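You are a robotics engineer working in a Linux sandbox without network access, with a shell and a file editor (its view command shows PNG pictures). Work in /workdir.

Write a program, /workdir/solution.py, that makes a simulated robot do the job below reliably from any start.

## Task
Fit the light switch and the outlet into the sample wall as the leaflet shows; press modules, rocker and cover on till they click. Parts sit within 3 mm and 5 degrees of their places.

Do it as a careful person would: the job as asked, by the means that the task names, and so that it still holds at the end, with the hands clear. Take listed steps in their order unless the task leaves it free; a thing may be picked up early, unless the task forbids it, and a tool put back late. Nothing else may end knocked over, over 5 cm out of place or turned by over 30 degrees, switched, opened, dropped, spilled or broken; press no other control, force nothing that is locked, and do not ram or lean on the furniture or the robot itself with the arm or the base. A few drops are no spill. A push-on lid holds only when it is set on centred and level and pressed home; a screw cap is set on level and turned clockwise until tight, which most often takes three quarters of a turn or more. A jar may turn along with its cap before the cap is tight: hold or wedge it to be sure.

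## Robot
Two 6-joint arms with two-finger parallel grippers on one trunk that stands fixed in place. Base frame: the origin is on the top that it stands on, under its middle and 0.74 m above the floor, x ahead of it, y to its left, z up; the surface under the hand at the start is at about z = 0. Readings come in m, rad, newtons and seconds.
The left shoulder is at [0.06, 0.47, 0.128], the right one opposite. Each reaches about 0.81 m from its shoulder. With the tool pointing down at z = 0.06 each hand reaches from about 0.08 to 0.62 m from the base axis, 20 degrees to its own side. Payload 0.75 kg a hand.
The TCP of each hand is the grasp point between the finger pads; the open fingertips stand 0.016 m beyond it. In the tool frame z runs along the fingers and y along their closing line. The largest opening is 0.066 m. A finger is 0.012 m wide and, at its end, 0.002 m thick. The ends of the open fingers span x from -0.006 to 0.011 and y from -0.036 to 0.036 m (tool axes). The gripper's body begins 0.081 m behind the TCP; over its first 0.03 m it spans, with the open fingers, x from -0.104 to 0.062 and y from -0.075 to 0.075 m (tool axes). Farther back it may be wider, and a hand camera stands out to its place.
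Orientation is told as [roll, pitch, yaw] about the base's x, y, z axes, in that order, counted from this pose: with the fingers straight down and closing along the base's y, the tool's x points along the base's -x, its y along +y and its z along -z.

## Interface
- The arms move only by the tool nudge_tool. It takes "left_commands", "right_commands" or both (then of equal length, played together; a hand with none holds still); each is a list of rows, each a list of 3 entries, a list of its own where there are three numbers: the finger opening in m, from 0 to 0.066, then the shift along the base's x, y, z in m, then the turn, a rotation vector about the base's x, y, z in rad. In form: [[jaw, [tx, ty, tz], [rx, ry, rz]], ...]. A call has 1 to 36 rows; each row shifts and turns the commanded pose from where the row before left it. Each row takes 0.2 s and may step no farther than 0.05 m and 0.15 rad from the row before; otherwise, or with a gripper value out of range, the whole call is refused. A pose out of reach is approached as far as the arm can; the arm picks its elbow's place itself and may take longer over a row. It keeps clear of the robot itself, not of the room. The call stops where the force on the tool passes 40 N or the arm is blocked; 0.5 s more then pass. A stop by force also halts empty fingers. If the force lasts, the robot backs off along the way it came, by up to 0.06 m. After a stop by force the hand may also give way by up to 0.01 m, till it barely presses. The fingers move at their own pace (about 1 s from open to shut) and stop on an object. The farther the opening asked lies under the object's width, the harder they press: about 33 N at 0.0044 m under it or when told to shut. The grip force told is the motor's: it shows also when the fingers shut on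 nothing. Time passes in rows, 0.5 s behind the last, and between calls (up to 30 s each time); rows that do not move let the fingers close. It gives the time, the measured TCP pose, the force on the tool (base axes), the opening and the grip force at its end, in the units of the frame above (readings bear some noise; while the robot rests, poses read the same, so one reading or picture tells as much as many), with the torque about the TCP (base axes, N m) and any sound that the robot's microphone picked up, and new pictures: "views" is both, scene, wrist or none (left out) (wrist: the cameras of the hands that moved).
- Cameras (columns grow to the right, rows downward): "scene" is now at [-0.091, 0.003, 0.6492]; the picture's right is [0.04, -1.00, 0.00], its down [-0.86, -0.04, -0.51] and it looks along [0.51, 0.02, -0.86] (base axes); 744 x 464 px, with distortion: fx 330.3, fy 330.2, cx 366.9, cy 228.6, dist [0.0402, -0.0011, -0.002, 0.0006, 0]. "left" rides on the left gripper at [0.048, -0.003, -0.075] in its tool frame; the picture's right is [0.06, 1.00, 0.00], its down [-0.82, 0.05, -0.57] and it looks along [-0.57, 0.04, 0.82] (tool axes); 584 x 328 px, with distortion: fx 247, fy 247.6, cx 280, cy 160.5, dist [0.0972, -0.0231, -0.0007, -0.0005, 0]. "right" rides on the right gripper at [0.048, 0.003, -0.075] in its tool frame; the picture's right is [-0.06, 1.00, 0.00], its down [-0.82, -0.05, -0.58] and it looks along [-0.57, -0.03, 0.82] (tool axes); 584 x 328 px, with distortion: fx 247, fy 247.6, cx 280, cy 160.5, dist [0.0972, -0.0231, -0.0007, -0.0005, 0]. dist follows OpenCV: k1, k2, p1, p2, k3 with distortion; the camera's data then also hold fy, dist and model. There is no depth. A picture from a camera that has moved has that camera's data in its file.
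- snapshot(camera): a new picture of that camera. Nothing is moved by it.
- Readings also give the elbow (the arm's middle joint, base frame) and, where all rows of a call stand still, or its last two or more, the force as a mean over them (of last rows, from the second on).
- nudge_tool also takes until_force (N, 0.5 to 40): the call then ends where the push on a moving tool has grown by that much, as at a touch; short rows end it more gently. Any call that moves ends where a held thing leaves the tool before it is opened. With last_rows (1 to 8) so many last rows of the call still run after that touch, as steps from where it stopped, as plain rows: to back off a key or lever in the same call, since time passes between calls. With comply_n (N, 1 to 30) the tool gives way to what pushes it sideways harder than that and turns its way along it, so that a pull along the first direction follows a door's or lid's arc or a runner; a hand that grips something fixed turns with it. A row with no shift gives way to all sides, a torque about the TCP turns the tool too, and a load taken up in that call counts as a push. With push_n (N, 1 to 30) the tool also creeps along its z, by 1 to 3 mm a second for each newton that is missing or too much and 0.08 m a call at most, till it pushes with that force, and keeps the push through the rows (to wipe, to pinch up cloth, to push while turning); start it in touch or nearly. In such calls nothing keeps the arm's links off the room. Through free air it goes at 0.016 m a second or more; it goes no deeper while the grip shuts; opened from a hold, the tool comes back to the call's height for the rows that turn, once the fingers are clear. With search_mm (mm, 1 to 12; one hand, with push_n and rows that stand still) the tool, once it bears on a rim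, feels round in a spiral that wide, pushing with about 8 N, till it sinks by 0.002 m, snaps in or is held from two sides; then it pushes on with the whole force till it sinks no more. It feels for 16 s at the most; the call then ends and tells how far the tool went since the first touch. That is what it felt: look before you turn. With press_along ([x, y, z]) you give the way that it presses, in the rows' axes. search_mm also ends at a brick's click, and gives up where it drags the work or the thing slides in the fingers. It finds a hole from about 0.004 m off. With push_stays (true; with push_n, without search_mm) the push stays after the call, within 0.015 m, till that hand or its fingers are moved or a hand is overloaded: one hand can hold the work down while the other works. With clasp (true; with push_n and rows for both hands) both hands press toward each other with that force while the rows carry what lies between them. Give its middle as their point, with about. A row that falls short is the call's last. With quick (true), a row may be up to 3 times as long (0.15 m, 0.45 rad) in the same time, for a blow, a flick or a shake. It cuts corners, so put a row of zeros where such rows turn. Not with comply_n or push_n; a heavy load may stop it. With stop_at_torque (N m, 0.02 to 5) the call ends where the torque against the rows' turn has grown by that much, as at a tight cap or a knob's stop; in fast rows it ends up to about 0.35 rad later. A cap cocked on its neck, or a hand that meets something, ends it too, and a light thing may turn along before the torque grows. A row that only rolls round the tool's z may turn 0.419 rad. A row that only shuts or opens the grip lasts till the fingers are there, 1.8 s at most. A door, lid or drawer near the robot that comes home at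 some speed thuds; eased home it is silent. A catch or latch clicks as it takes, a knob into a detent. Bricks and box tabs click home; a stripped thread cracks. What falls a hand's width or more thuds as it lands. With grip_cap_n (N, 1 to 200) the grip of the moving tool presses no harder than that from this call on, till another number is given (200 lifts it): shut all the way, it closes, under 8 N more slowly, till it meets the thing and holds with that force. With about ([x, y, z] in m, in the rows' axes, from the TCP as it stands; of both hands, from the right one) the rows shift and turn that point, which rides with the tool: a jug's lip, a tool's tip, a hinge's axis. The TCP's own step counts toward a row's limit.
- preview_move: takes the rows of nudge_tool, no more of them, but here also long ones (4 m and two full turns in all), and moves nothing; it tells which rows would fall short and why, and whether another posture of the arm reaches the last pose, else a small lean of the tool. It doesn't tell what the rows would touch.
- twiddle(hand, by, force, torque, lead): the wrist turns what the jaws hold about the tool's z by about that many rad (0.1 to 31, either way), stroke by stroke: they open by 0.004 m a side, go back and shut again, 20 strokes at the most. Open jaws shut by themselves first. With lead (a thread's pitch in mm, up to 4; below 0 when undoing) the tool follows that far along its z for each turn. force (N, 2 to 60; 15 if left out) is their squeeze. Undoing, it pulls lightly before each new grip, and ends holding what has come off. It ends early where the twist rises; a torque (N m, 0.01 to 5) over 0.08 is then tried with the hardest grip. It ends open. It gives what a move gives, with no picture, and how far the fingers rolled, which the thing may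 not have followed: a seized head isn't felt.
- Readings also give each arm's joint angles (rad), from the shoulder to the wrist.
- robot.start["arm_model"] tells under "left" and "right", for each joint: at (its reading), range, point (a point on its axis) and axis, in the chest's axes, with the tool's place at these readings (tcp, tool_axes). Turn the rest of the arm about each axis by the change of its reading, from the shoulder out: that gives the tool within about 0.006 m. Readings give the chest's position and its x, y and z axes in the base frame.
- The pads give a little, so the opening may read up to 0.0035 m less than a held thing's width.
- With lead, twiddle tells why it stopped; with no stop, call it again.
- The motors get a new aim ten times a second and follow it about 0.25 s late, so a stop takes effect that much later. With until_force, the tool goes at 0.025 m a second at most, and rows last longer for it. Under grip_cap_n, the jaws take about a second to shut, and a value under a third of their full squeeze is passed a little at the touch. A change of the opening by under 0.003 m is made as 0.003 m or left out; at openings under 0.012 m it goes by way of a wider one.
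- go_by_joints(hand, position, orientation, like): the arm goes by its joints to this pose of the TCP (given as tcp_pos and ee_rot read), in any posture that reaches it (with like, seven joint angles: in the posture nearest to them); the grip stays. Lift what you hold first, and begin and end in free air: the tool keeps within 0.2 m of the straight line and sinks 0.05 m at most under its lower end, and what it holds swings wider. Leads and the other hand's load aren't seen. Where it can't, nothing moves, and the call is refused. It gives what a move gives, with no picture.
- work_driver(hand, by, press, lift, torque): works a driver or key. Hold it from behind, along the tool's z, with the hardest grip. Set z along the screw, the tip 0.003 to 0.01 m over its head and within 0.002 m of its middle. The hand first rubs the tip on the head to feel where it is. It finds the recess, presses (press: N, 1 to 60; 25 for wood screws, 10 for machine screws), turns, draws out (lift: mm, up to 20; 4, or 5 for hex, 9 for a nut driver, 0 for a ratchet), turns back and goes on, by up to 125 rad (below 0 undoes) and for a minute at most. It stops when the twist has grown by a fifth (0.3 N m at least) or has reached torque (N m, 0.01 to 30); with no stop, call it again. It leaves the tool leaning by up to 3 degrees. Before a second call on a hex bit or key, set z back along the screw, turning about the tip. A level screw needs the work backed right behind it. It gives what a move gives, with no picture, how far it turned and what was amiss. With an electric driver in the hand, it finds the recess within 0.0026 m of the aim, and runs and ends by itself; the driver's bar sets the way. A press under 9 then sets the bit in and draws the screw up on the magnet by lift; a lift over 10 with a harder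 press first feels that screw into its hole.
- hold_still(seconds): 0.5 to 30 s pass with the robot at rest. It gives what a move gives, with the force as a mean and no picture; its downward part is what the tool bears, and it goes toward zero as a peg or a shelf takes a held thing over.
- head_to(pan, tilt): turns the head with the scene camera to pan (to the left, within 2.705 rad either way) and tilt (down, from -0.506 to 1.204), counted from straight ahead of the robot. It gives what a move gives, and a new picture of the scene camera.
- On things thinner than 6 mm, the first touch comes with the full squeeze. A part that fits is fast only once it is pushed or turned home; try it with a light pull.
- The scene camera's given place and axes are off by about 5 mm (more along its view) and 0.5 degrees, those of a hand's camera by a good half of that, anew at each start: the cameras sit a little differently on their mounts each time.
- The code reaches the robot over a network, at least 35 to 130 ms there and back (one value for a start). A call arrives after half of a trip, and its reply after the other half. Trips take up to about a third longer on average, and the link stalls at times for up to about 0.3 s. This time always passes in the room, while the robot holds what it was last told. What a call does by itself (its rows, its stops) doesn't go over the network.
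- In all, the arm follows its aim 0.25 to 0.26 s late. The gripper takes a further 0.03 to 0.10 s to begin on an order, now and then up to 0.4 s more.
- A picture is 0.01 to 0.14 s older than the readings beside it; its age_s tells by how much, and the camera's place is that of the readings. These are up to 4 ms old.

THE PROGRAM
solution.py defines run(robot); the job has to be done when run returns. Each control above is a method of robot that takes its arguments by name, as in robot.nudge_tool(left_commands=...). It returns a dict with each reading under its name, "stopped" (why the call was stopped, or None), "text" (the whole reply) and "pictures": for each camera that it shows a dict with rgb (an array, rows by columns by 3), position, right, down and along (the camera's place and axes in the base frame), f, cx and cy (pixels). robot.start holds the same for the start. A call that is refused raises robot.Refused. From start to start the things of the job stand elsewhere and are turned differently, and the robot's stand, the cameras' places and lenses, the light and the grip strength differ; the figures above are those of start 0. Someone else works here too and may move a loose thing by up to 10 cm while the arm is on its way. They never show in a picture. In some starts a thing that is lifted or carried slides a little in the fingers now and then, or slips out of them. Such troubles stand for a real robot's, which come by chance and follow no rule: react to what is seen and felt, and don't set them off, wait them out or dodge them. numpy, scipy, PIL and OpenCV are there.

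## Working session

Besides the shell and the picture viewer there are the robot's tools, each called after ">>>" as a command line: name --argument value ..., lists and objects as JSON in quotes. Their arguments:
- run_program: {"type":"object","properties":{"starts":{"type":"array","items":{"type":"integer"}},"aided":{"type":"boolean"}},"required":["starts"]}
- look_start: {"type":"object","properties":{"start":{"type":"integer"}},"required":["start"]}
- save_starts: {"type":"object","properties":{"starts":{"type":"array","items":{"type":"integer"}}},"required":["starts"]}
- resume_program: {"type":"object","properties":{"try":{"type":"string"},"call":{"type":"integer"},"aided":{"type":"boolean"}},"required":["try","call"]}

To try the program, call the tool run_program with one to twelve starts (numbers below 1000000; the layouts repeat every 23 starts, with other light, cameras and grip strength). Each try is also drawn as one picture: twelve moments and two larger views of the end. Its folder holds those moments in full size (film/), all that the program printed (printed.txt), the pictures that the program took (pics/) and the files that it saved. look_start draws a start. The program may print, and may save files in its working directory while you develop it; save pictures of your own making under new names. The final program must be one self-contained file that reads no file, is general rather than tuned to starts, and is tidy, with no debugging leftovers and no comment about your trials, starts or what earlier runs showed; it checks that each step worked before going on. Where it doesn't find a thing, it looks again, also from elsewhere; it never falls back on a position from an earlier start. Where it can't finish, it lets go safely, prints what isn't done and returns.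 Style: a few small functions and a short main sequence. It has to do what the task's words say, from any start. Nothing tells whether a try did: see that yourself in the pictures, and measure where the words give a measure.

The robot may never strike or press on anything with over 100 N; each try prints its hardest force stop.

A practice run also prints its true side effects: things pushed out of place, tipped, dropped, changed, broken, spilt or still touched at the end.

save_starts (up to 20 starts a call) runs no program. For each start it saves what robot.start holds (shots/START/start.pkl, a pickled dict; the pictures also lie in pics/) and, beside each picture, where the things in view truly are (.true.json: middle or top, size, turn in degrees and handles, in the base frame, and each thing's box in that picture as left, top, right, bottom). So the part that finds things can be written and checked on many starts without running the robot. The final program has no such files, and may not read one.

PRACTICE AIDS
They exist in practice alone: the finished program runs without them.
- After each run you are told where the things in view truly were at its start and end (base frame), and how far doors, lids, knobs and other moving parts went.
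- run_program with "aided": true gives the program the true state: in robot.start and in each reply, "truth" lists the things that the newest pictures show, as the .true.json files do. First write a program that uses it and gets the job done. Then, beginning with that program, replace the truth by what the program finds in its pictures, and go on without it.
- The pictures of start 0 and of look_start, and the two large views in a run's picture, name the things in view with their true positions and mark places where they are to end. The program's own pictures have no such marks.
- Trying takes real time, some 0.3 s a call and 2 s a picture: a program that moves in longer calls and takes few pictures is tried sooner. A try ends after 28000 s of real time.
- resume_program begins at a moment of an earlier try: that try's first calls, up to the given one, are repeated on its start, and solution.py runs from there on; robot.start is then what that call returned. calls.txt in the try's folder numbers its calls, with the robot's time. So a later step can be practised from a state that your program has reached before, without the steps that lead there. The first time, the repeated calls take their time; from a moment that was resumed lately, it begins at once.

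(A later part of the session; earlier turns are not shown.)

View /workdir/dev/a.png

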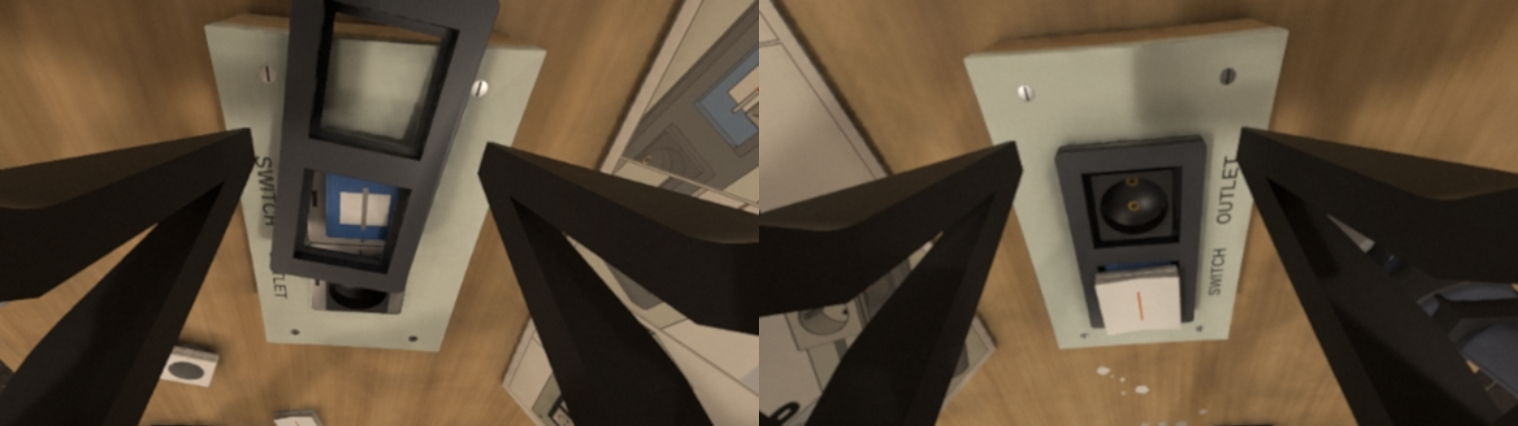

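View /workdir/runs/024_start8/film.png

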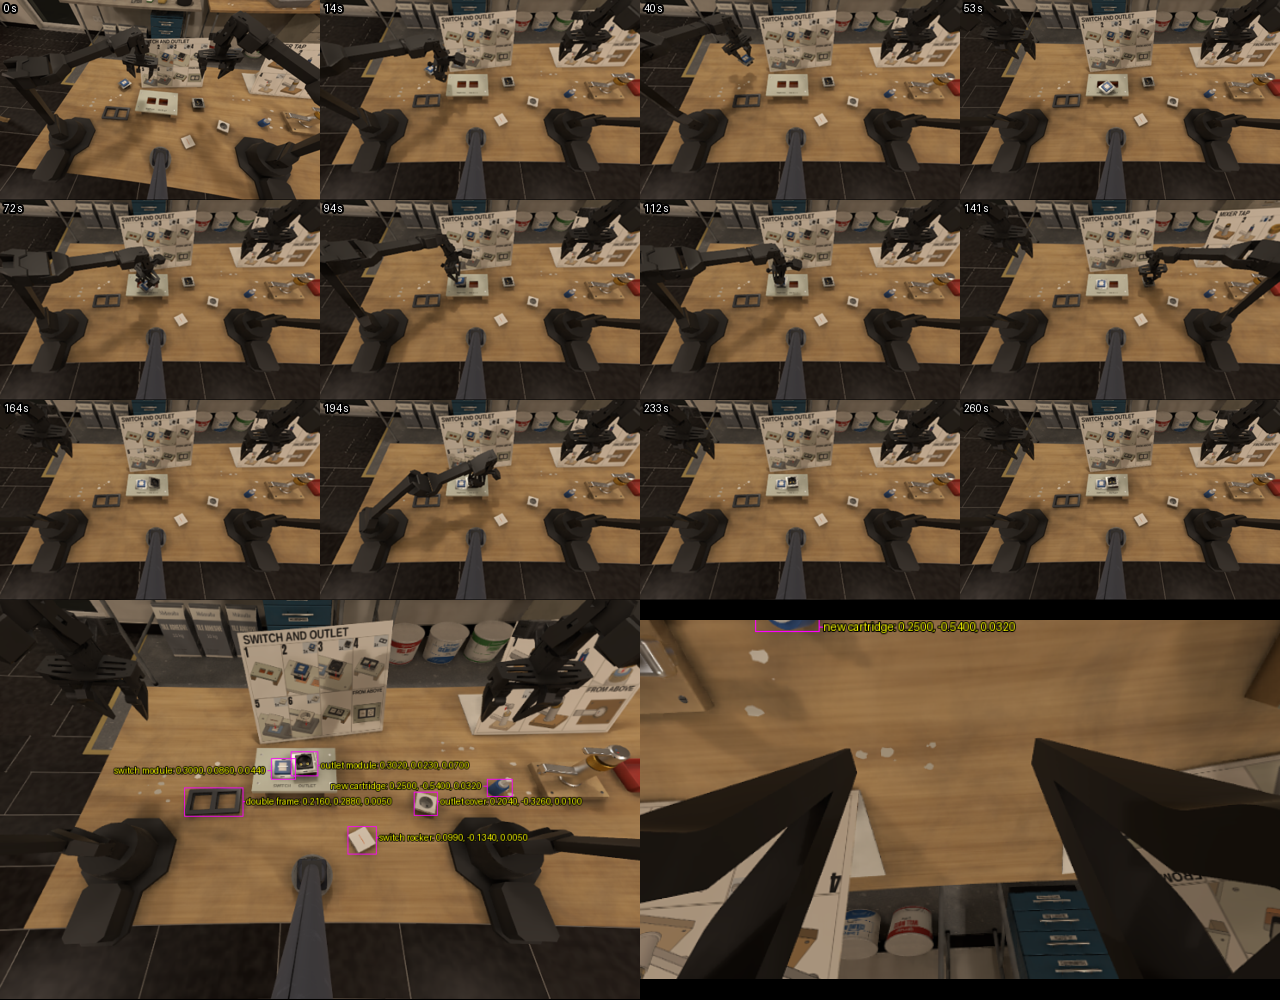

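```bash
cd /workdir && wc -l src/* && cat dev/build.sh
```

```text
  249 src/a_geom.py
  224 src/b_vision.py
  234 src/c_hand.py
  157 src/d_bench.py
  401 src/e_steps.py
 1265 total
#!/bin/bash
# build.sh [experiment]  -> solution.py with dev logging ; build.sh final -> clean
cd /workdir
if [ "$1" = final ]; then cat src/[a-z]_*.py | grep -v '#D$' > solution.py; else cat src/[a-z]_*.py $1 dev/hook.py > solution.py; fi
python3 -m py_compile solution.py
```

```bash
cd /workdir && cat src/a_geom.py src/b_vision.py
```

```text
"""Fit the light switch and the outlet into the sample wall, in the leaflet's order.

The scene camera finds the things roughly. All fine work is steered by the hand
cameras: outlines of the wall and the parts are fitted to each picture, so a part
is lined up with its seat whatever the arm's own readings say.
Poses are 4 x 4 matrices in metres; the shapes below are given in millimetres.
"""
from contextlib import suppress
from dataclasses import dataclass, replace
from itertools import product, takewhile

import cv2
import numpy as np
from numpy.linalg import inv, norm
from scipy.spatial.transform import Rotation

MM, DEG = 1e-3, np.pi / 180


class Trouble(Exception):
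    """A step did not work out and has to be tried afresh."""


class Stopped(Trouble):
    """The robot ended a move early."""


# ---------------------------------------------------------------- poses

def pose(position=(0, 0, 0), yaw=0.0, turn=None):
    T = np.eye(4)
    T[:3, 3] = position
    T[:3, :3] = Rotation.from_rotvec((0, 0, yaw) if turn is None else turn).as_matrix()
    return T


def up(height):
    return pose((0, 0, height))


def apply(T, points):
    return points @ T[:3, :3].T + T[:3, 3]


def turn_of(T):
    return Rotation.from_matrix(T[:3, :3]).as_rotvec()


def yaw_of(T):
    return np.arctan2(T[1, 0] - T[0, 1], T[0, 0] + T[1, 1])


def tilt_of(T):
    return np.arccos(min(T[2, 2], 1.0))


def wrap(angle, period=2 * np.pi):
    return (angle + period / 2) % period - period / 2


def levelled(T, height):
    return pose((T[0, 3], T[1, 3], height), yaw_of(T))


def difference(a, b):
    """Shift and turn, in base axes, that lead from pose a to pose b."""
    return np.r_[b[:3, 3] - a[:3, 3], turn_of(b @ inv(a))]


def displaced(T, change):
    """Pose T after a shift and a turn in base axes."""
    return pose(T[:3, 3] + change[:3], turn=change[3:]) @ pose(turn=turn_of(T))


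# ---------------------------------------------------------------- shapes
# An edge point is a row: place, direction (the inside lies to its left), the range
# of slants at which it shows (above 0: seen from its outside), and how the inside
# differs from the outside in brightness and blueness.

ALWAYS, FACING, AVERTED = (-99, 99), (0, 99), (-99, 0)
BLUER, WARMER, DARKER, BRIGHTER, RED, BRASS = (0, 1), (0, -1), (-1, 0), (1, 0), (-1, -0.5), (0.5, -0.5)


def line(a, b, contrast, shows=ALWAYS, step=2.0):
    a, b = np.array(a, float), np.array(b, float)
    count = max(int(norm(b - a) / step), 1)
    places = a + np.outer((np.arange(count) + 0.5) / count, b - a)
    return np.c_[places * MM, np.tile([*(b - a) / norm(b - a), *shows, *contrast], (count, 1))]


def rectangle(half, z, contrast, shows=ALWAYS, at=(0, 0), corner=3.0, step=2.0):
    (w, h), (x, y), c = half, at, corner
    sides = [(c - w, -h, w - c, -h), (w, c - h, w, h - c), (w - c, h, c - w, h), (-w, h - c, -w, c - h)]
    return np.vstack([line((x + x0, y + y0, z), (x + x1, y + y1, z), contrast, shows, step)
                      for x0, y0, x1, y1 in sides])


def slab(half, bottom, top, contrast, **options):
    """Outline of a block: the lower edges of its near sides, the upper of its far ones."""
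    return np.vstack([rectangle(half, bottom, contrast, FACING, **options),
                      rectangle(half, top, contrast, AVERTED, **options)])


def trough(half, top, valley, contrast, shows):
    """Outline of a square top that dips to a valley along x."""
    h, near_top = half, top - (top - valley) * 3 / half
    sides = [((3 - h, -h, top), (h - 3, -h, top)), ((h, 3 - h, near_top), (h, 0, valley)),
             ((h, 0, valley), (h, h - 3, near_top))]
    return np.vstack([line(*np.multiply(ends, (s, s, 1)), contrast, shows) for s in (1, -1) for ends in sides])


def circle(radius, z, contrast, at=(0, 0), count=12):
    angles = np.arange(count) * 2 * np.pi / count
    c, s = np.cos(angles), np.sin(angles)
    return np.c_[(at[0] + radius * c) * MM, (at[1] + radius * s) * MM, np.full(count, z * MM),
                 -s, c, np.tile([0, *ALWAYS, *contrast], (count, 1))]


def block(half, bottom, top, at=(0, 0)):
    return np.array([[at[0] - half[0], at[1] - half[1], bottom], [at[0] + half[0], at[1] + half[1], top]]) * MM


def box_area(w, h, x0=0):
    """Area of a box, or of the two boxes at -x0 and x0."""
    return lambda x, y: (abs(abs(x) - x0) < w) & (abs(y) < h)


def band_area(w, h, width):
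    return lambda x, y: box_area(w + width, h + width)(x, y) & ~box_area(w, h)(x, y)


def ring(outer, inner, bottom, top):
    """Blocks round an oblong well."""
    (w, h), (x, y) = np.subtract(outer, inner) / 2, np.add(outer, inner) / 2
    bars = [bar for side in (1, -1) for bar in (((outer[0], h), (0, side * y)), ((w, outer[1]), (side * x, 0)))]
    return [block(half, bottom, top, at) for half, at in bars]


@dataclass(eq=False)
class Thing:
    """Its x runs along the wall's long side when it is fitted; z = 0 is its foot."""
    name: str
    half: tuple             # half length and width
    top: float              # height
    rim: list               # edges against the background, with their contrast on wood
    marks: list             # edges within it
    blocks: list            # its body
    patches: list           # (colour, area) as seen from above
    foot: list = ()         # more rim edges, which vanish once it is fitted
    key: list = ()          # edges that tell its x from its y
    grip_z: float = 0       # height of the fingertips on it
    grip_widths: tuple = ()  # width between the fingers along its y and its x, 0 if unfit
    seat: tuple = ()        # place of its foot on the wall
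    entry: float = 0        # height over the seat at which it meets the opening's rim
    hover: float = 0        # height over the seat at which it is lined up
    lean: tuple = (0, 0)    # its slope along x and y, in degrees, that lets one corner enter first
    push: float = 0         # steps of force, in N, that slide that corner up against the opening's sides
    depth: float = 0        # how far past the rim it goes while it is held
    room: float = 11        # how far the fingers may open beside it in its seat
    press_at: tuple = ()    # opening and height of the fingertips that press it till it clicks

    def edges(self, on_wood=True):
        rim = np.vstack([*self.rim, *self.foot])
        rim[:, 8:] *= on_wood
        return np.vstack([rim, *self.marks, *self.key])


WALL_HEIGHT = 0.0525
BAYS = ((-35.5, 0), (35.5, 0))
LETTERING = (
    [line((x + s * 0.95, -58 - s * 2.5, 0), (x + s * 0.95, -58 + s * 2.5, 0), DARKER, step=1.6)
     for x in (-38.65, -32.95, -18.25, -12.25, 21.8, 27.5, 33.15, 38.65, 46.25, 56.75) for s in (-1, 1)]
    + [line((x + 3, -53.6, 0), (x - 3, -53.6, 0), DARKER, step=1.2) for x in (-32.9, 33.1, 48.7, 56.7)])
SLOTS = [rectangle((6, 1.4), 27.7, DARKER, at=(0, y), corner=0.5) for y in (-30.1, 30.1)]
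MODULE = dict(half=(35, 35), top=36, rim=[slab((35, 35), 27, 27.7, BLUER, corner=4)],
              grip_z=28.4, grip_widths=(46, 48), entry=26, hover=31, depth=4)

WALL = Thing(
    "wall", (120, 75), 0,
    rim=[slab((119.8, 74.9), -12.5, 0, BLUER, step=4)],
    marks=[*[rectangle((26.4, 23.4), 0, RED, at=bay, corner=5) for bay in BAYS], *LETTERING,
           *[circle(3.8, 0, DARKER, (x, y)) for x in (-103.1, 103.1) for y in (-50, 50)]],
    blocks=[block((120, 75), -WALL_HEIGHT / MM, 0)],
    patches=[("pale", band_area(68, 30, 42)), ("red", box_area(22, 16, 35.5)), ("wood", band_area(126, 81, 10))])
SWITCH = Thing(
    "switch module", **MODULE, seat=(-35.5, 0, -26.1), press_at=(2, 36),
    marks=[slab((23.9, 23), 27.7, 34.6, BLUER)], key=[rectangle((11.1, 14.1), 36, WARMER, corner=2), *SLOTS],
    blocks=[block((35, 35), 26.5, 27.7), block((24, 23), 0, 35)],
    patches=[("blue", band_area(14, 14, 8)), ("neutral", band_area(25, 25, 7)), ("wood", band_area(40, 40, 8))])
OUTLET = Thing(
    "outlet module", **MODULE, seat=(35.5, 0, -26.1), press_at=(2, 19.8),
    marks=[slab((24, 23), 27.7, 35.1, DARKER)],
    key=[*[circle(3.5, 19.8, BRASS, (x, 0), 16) for x in (-9.5, 9.5)], *SLOTS],
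    blocks=[*ring((35, 35), 23, 26.5, 27.7), *ring((24, 23), 17.5, 0, 35)],
    patches=[("dark", box_area(21, 21)), ("neutral", band_area(25, 25, 7)), ("wood", band_area(40, 40, 8))])
FRAME = Thing(
    "frame", (76, 40.5), 10.5,
    rim=[slab((76, 40.4), 0, 10.2, BLUER, corner=5, step=3)],
    foot=[rectangle(half, z, WARMER, shows, at=bay) for bay in BAYS for half, z, shows in
          (((24.5, 23.5), 0, AVERTED), ((24.5, 23.5), 2.1, FACING), ((27.9, 27.9), 10.5, (0.65, 99)))],
    marks=[rectangle((27.9, 27.9), 10.5, DARKER, (-99, 0.2), at=bay) for bay in BAYS],
    blocks=[*ring((76, 40.5), (63.5, 28), 0, 10.5), block((7.5, 28), 0, 10.5),
            *ring((64, 28), (60, 23.5), 0, 2.6), block((11, 28), 0, 2.6)],
    patches=[("neutral", band_area(65, 30, 9)), ("neutral", box_area(6, 28)), ("wood", box_area(18, 18, 35.5)),
             ("wood", band_area(84, 48, 8))],
    grip_z=4.8, grip_widths=(0, 15), seat=(0, 0, 1.8), entry=7.1, hover=14.5, lean=(0.8, 2), push=0.7,
    depth=4, room=4)
ROCKER = Thing(
    "rocker", (27.5, 27.5), 11,
    rim=[trough(27.5, 11, 9.05, BLUER, AVERTED)], foot=[rectangle((27.5, 27.5), 0, BLUER, FACING)],
    marks=[trough(27.5, 11, 9.05, BRIGHTER, (0.4, 99))],
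    key=[rectangle((15.1, 0.8), 9.6, RED, corner=0.5)], blocks=[block((27.5, 27.5), 0, 9.5)],
    patches=[("pale", box_area(15, 15)), ("pale", band_area(17, 17, 8)), ("wood", band_area(33, 33, 8))],
    grip_z=4.5, grip_widths=(55, 55), seat=(-35.5, 0, 4), entry=8.3, hover=16, lean=(-3, -3), push=1.2,
    depth=2, press_at=(20, 11))
COVER = Thing(
    "cover", (27.5, 27.5), 20,
    rim=[rectangle((27.5, 27.5), 20, BLUER, AVERTED)], foot=[rectangle((27.3, 27.3), 10.8, BLUER, FACING)],
    marks=[rectangle((27.5, 27.5), 20, BRIGHTER, (0.4, 99)), circle(19.1, 20, DARKER, count=40)],
    key=[circle(2.5, 2, DARKER, (x, 0), 10) for x in (-9.5, 9.5)],
    blocks=[*ring((27.5, 27.5), 18.5, 11, 20), block((17, 17), 0, 1)],
    patches=[("grey", box_area(12, 12)), ("pale", band_area(19, 19, 7)), ("wood", band_area(33, 33, 8))],
    grip_z=13.5, grip_widths=(55, 55), seat=(35.5, 0, -6), entry=7.3, hover=20, depth=1.5, press_at=(44, 20))
PARTS = (SWITCH, OUTLET, FRAME, ROCKER, COVER)


def wall_with(parts):
    """The wall with these parts in their seats, as one thing."""
    marks, blocks = list(WALL.marks), []
    for part in parts:
        covered = FRAME in parts and part in (SWITCH, OUTLET)
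        edges = np.vstack(part.key) if covered else replace(part, foot=()).edges(on_wood=False)
        marks.append(edges + np.r_[part.seat, np.zeros(7)] * MM)
        blocks += [corners + np.array(part.seat) * MM for corners in part.blocks]
    return replace(WALL, marks=marks, blocks=blocks)


def finger_edges(opening):
    """Outline of the fingertips from the hand camera; x points away from the camera."""
    edges = []
    for side in (1, -1):
        y = opening / MM / 2
        for ends, step in ((((-3.5, y, 0), (3.5, y, 0)), 0.5),
                           (((5.7, y + 0.2, 2), (15.6, y + 2.9, 30)), 2),
                           (((-9.55, y + 10.6, 22), (-5.4, y + 2.4, 2)), 1.5)):
            a, b = (np.array(ends) * (1, side, 1))[::side]
            edges.append(line(a, b, DARKER, step=step))
    return np.vstack(edges)


# ---------------------------------------------------------------- seeing

def tones(colours):
    """Brightness and blueness on a log scale, which shadows and colour casts only shift."""
    c = np.maximum(colours, 0) + 8
    return np.stack([np.log(c.mean(-1)), np.log(c[..., 2] / c[..., 0])], -1)


def hidden(points, eye, blocks, margin):
    """Which points have one of the blocks, grown by a margin, between them and the eye."""
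    result = np.zeros(len(points), bool)
    ray = eye - points + 1e-9
    for low, high in blocks:
        a, b = (low - (margin, margin, 0) - points) / ray, (high + margin - points) / ray
        result |= np.maximum(a, b).min(1) > np.maximum(np.minimum(a, b).max(1), 0.004)
    return result


def camera_pose(picture):
    T = pose(picture["position"])
    axes = np.transpose([picture["right"], picture["down"], picture["along"]])
    T[:3, :3] = Rotation.from_matrix(axes).as_matrix()
    return T


class View:
    """A picture with its camera; `blind` marks pixels that must not be trusted."""

    def __init__(self, picture, camera=None):
        self.pose = camera_pose(picture) if camera is None else camera
        self.image = cv2.GaussianBlur(picture["rgb"].astype(np.float32), (0, 0), 0.7)
        self.focus = np.array([picture["f"], picture.get("fy", picture["f"])])
        self.centre = np.array([picture["cx"], picture["cy"]])
        self.lens = picture.get("dist", np.zeros(5))
        self.size = np.array(self.image.shape[1::-1])
        self.blind = np.ones(self.image.shape[:2], np.uint8)
        self.blind[3:-3, 3:-3] = 0

    def pixels(self, T, points):
        """Pixels of points that are given in the frame T."""
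        p = apply(inv(self.pose) @ T, points)
        x, y = (p[..., i] / np.maximum(p[..., 2], 1e-3) for i in (0, 1))
        k1, k2, p1, p2, k3 = self.lens
        r = np.minimum(x * x + y * y, 2.5)
        gain = 1 + r * (k1 + r * (k2 + r * k3))
        return self.centre + self.focus * np.stack([x * gain + 2 * p1 * x * y + p2 * (r + 2 * x * x),
                                                    y * gain + 2 * p2 * x * y + p1 * (r + 2 * y * y)], -1)

    def lookup(self, layer, pixels):
        index = np.clip(pixels + 0.5, 0, self.size - 1).astype(int)
        return layer[index[..., 1], index[..., 0]]

    def colours(self, pixels):
        grid = pixels.astype(np.float32)
        return cv2.remap(self.image, grid[..., 0], grid[..., 1], cv2.INTER_CUBIC, borderMode=cv2.BORDER_REPLICATE)

    def ignore(self, T, corners, margin=4):
        """Distrust the pixels of the convex body with these corners."""
        hull = cv2.convexHull(np.clip(self.pixels(T, corners), -4000, 4000).astype(np.int32))
        cv2.fillPoly(self.blind, [hull], 1)
        cv2.polylines(self.blind, [hull], True, 1, 2 * margin)

    def outline(self, T, edges):
        """Pixels of edge points, with the directions along and out of the edge."""
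        at = self.pixels(T, edges[:, :3])
        along = self.pixels(T, edges[:, :3] + 1e-4 * edges[:, 3:6]) - at
        along /= norm(along, axis=1, keepdims=True) + 1e-12
        return at, along, np.c_[-along[:, 1], along[:, 0]]

    def visible(self, T, edges, blocks=(), cover=None):
        """Which edge points should show; `cover` is a (thing, pose) that may hide them."""
        points, eye = edges[:, :3], (inv(T) @ self.pose)[:3, 3]
        slant = np.cross(eye - points, edges[:, 3:6])[:, 2] / (eye - points)[:, 2]
        seen = (edges[:, 6] <= slant) & (slant <= edges[:, 7]) & ~hidden(points, eye, blocks, -0.6 * MM)
        if cover:
            into = inv(cover[1])
            seen &= ~hidden(apply(into @ T, points), (into @ self.pose)[:3, 3], cover[0].blocks, 1.5 * MM)
        return seen & (self.lookup(self.blind, self.pixels(T, points)) == 0)


def contrast_of(step, edges):
    """How well steps of tone agree with the contrast that each edge should have."""
    return np.where(edges[..., 8:].any(-1), (step * edges[..., 8:]).sum(-1), 0.8 * norm(step, axis=-1))


def match_edges(view, T, edges, reach):
    """For each edge point, the step of the right contrast within `reach` pixels of it."""
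    at, along, out = view.outline(T, edges)
    offsets = np.arange(-reach - 2, reach + 2.01, 0.5)
    across = at[:, None] + out[:, None] * offsets[:, None]
    profile = np.mean([view.colours(across + k * along[:, None]) for k in (-1, 0, 1)], 0)
    slope = norm(profile[:, 4:-2] - profile[:, 2:-4], axis=2)
    before, here, after = slope[:, :-2], slope[:, 1:-1], slope[:, 2:]
    tone = tones(profile)
    contrast = contrast_of(tone[:, :-8] - tone[:, 8:], edges[:, None])
    offsets = offsets[4:-4]
    score = np.minimum(contrast, 0.6) * np.sqrt(here) * np.exp(-(offsets / reach) ** 2)
    score *= (here >= before) & (here > after) & (here > 2.5) & (contrast > 0.12)
    best = np.arange(len(edges)), score.argmax(1)
    bend = np.minimum(before[best] - 2 * here[best] + after[best], -1e-6)
    offset = offsets[best[1]] + 0.25 * (before[best] - after[best]) / bend
    return at + out * offset[:, None], out, score[best] > 0


@dataclass
class Fit:
    pose: np.ndarray
    seen: np.ndarray        # edge points that should show
    found: np.ndarray       # those that do, within a pixel
    spread: np.ndarray      # uncertainty of the shift and the turn

    @property
    def share(self):
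        return self.found.sum() / max(self.seen.sum(), 30)


def fit_edges(view, edges, guess, doubt, blocks=(), cover=None, reaches=(6, 4, 2.5, 2), pivot=0.0):
    """Refine a pose until the edges lie on the picture's; `doubt` is the guess's, in mm and degrees."""
    stiffness = np.diag(1 / (np.array(doubt) * np.repeat([MM, DEG], 3)) ** 2)
    centre, T = up(pivot), guess
    found, normal = np.zeros(len(edges), bool), stiffness

    def moved(change):
        return T @ centre @ pose(change[:3], turn=change[3:]) @ inv(centre)

    for reach in reaches:
        seen = view.visible(T, edges, blocks, cover)
        if not seen.any():
            break
        target, out, matched = match_edges(view, T, edges[seen], reach)
        index, target, out = np.flatnonzero(seen)[matched], target[matched], out[matched]

        def miss(place):
            return ((view.pixels(place, edges[index, :3]) - target) * out).sum(1)

        for narrowing in (1, 1.5, 2, 2.5):
            error = miss(T)
            slopes = np.transpose([miss(moved(d)) - error for d in np.eye(6) * 1e-5]) / 1e-5
            scale = max(0.4 * reach / narrowing, 0.4)
            weight = (2 * scale * (1 + (error / scale) ** 2)) ** -2.0
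            drift = difference(np.eye(4), inv(guess @ centre) @ T @ centre)
            normal = slopes.T @ (slopes * weight[:, None]) + stiffness
            T = moved(-np.linalg.solve(normal, slopes.T @ (weight * error) + stiffness @ drift))
        found[:] = False
        found[index] = abs(miss(T)) < 1
    return Fit(T, seen, found & seen, np.sqrt(np.diag(inv(normal))))


def search_edges(view, edges, guess, span, rise, turn=0, count=1):
    """The few distinct poses on a grid round the guess at which the edges have the most contrast."""
    edges = edges[::len(edges) // 120 + 1]
    tone = cv2.GaussianBlur(tones(view.image), (0, 0), 1.5)
    steps = [np.arange(-(reach // 2), reach // 2 + 1) * 2 * MM for reach in (span, span, rise)]
    shifts = np.stack(np.meshgrid(*steps), -1).reshape(-1, 3)
    turned = [guess @ pose(yaw=yaw * 2 * DEG) for yaw in range(-(turn // 2), turn // 2 + 1)]
    scores = []
    for T in turned:
        out = 3.5 * view.outline(T, edges)[2]
        at = view.pixels(T, edges[:, :3] + shifts[:, None])
        contrast = contrast_of(view.lookup(tone, at - out) - view.lookup(tone, at + out), edges)
        scores.append((np.clip(contrast, -0.1, 0.5) * (view.lookup(view.blind, at) == 0)).sum(1))
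    scores, best = np.array(scores), []
    for _ in range(count):
        k, i = np.unravel_index(scores.argmax(), scores.shape)
        best.append(turned[k] @ pose(shifts[i]))
        scores[:, norm(shifts - shifts[i], axis=1) < 3.5 * MM] = -np.inf
    return best


def track(view, thing, guess, doubt=(4, 4, 4, 2, 2, 3), span=0, rise=0, turn=6, cover=None, on_wood=True):
    """Fit a thing near its guessed pose; if that fails, search over `span` and `rise` mm and `turn` degrees."""
    edges = thing.edges(on_wood)

    def fit(start):
        return fit_edges(view, edges, start, doubt, thing.blocks, cover, pivot=thing.top * MM)

    fits = [fit(guess)]
    if span and fits[0].share < 0.9:
        shown = edges[view.visible(guess, edges, thing.blocks, cover)]
        fits += map(fit, search_edges(view, shown, guess, span, rise, turn, count=4) if len(shown) else [])
    best = max(fits, key=lambda f: f.share + 0.05 * (f is fits[0]))
    return max(best, fit(best.pose), key=lambda f: f.share) if best.share < 0.9 else best


CELL = 0.0025
TABLE = np.stack(np.meshgrid(np.arange(-0.12, 0.62, CELL), np.arange(-0.64, 0.64, CELL), [0.0]), -1)[:, :, 0]


def colour_maps(view, height):
    """Where each kind of colour lies on a level plane, judged against the table's wood."""
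    at = view.pixels(up(height), TABLE)
    known = view.lookup(view.blind, at) == 0
    tone = tones(view.colours(np.clip(at, -1, view.size)))
    warm = known & (abs(tone[..., 1] + 0.72) < 0.27) & (tone[..., 0] > 4)
    bright, blue = np.moveaxis(tone - (np.median(tone[warm], 0) if warm.any() else 0), -1, 0)

    def above(value, limit, blur):
        return np.clip((value - limit) / blur + 0.5, 0, 1) * known

    neutral = above(blue, 0.22, 0.2)
    plain = neutral * above(-blue, -0.68, 0.15)
    return {"wood": above(-abs(blue), -0.22, 0.2), "red": above(-blue, 0.3, 0.2), "blue": above(blue, 0.66, 0.2),
            "neutral": neutral, "pale": plain * above(bright, 0.1, 0.25), "grey": plain * above(-bright, -0.25, 0.2),
            "dark": above(-bright, 0.15, 0.25) * above(blue, 0.12, 0.2) * above(-blue, -0.72, 0.15)}


def spot(view, thing, base=0.0, allowed=True):
    """Best place for a thing's colour patches in a picture, as (score, pose)."""
    maps = colour_maps(view, base + 0.85 * thing.top * MM)
    reach = np.ceil((np.hypot(*thing.half) + 22) * MM / CELL)
    x, y = np.meshgrid(*[np.arange(-reach, reach + 1) * CELL / MM] * 2)
    yaws = np.arange(-135, -44, 3) if thing is WALL else np.arange(0, 180, 5) if thing is FRAME else np.arange(0, 90, 6)
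    best = (0.0, None)
    for yaw in yaws * DEG:
        score = np.ones(TABLE.shape[:2]) * allowed
        for colour, area in thing.patches:
            inside = area(x * np.cos(yaw) + y * np.sin(yaw), y * np.cos(yaw) - x * np.sin(yaw))
            score *= cv2.filter2D(maps[colour].astype(np.float32), -1, inside / np.float32(inside.sum()),
                                  borderType=cv2.BORDER_CONSTANT)
        if score.max() > best[0]:
            best = (score.max(), up(base) @ pose(TABLE.reshape(-1, 3)[score.argmax()], yaw))
    return best
```

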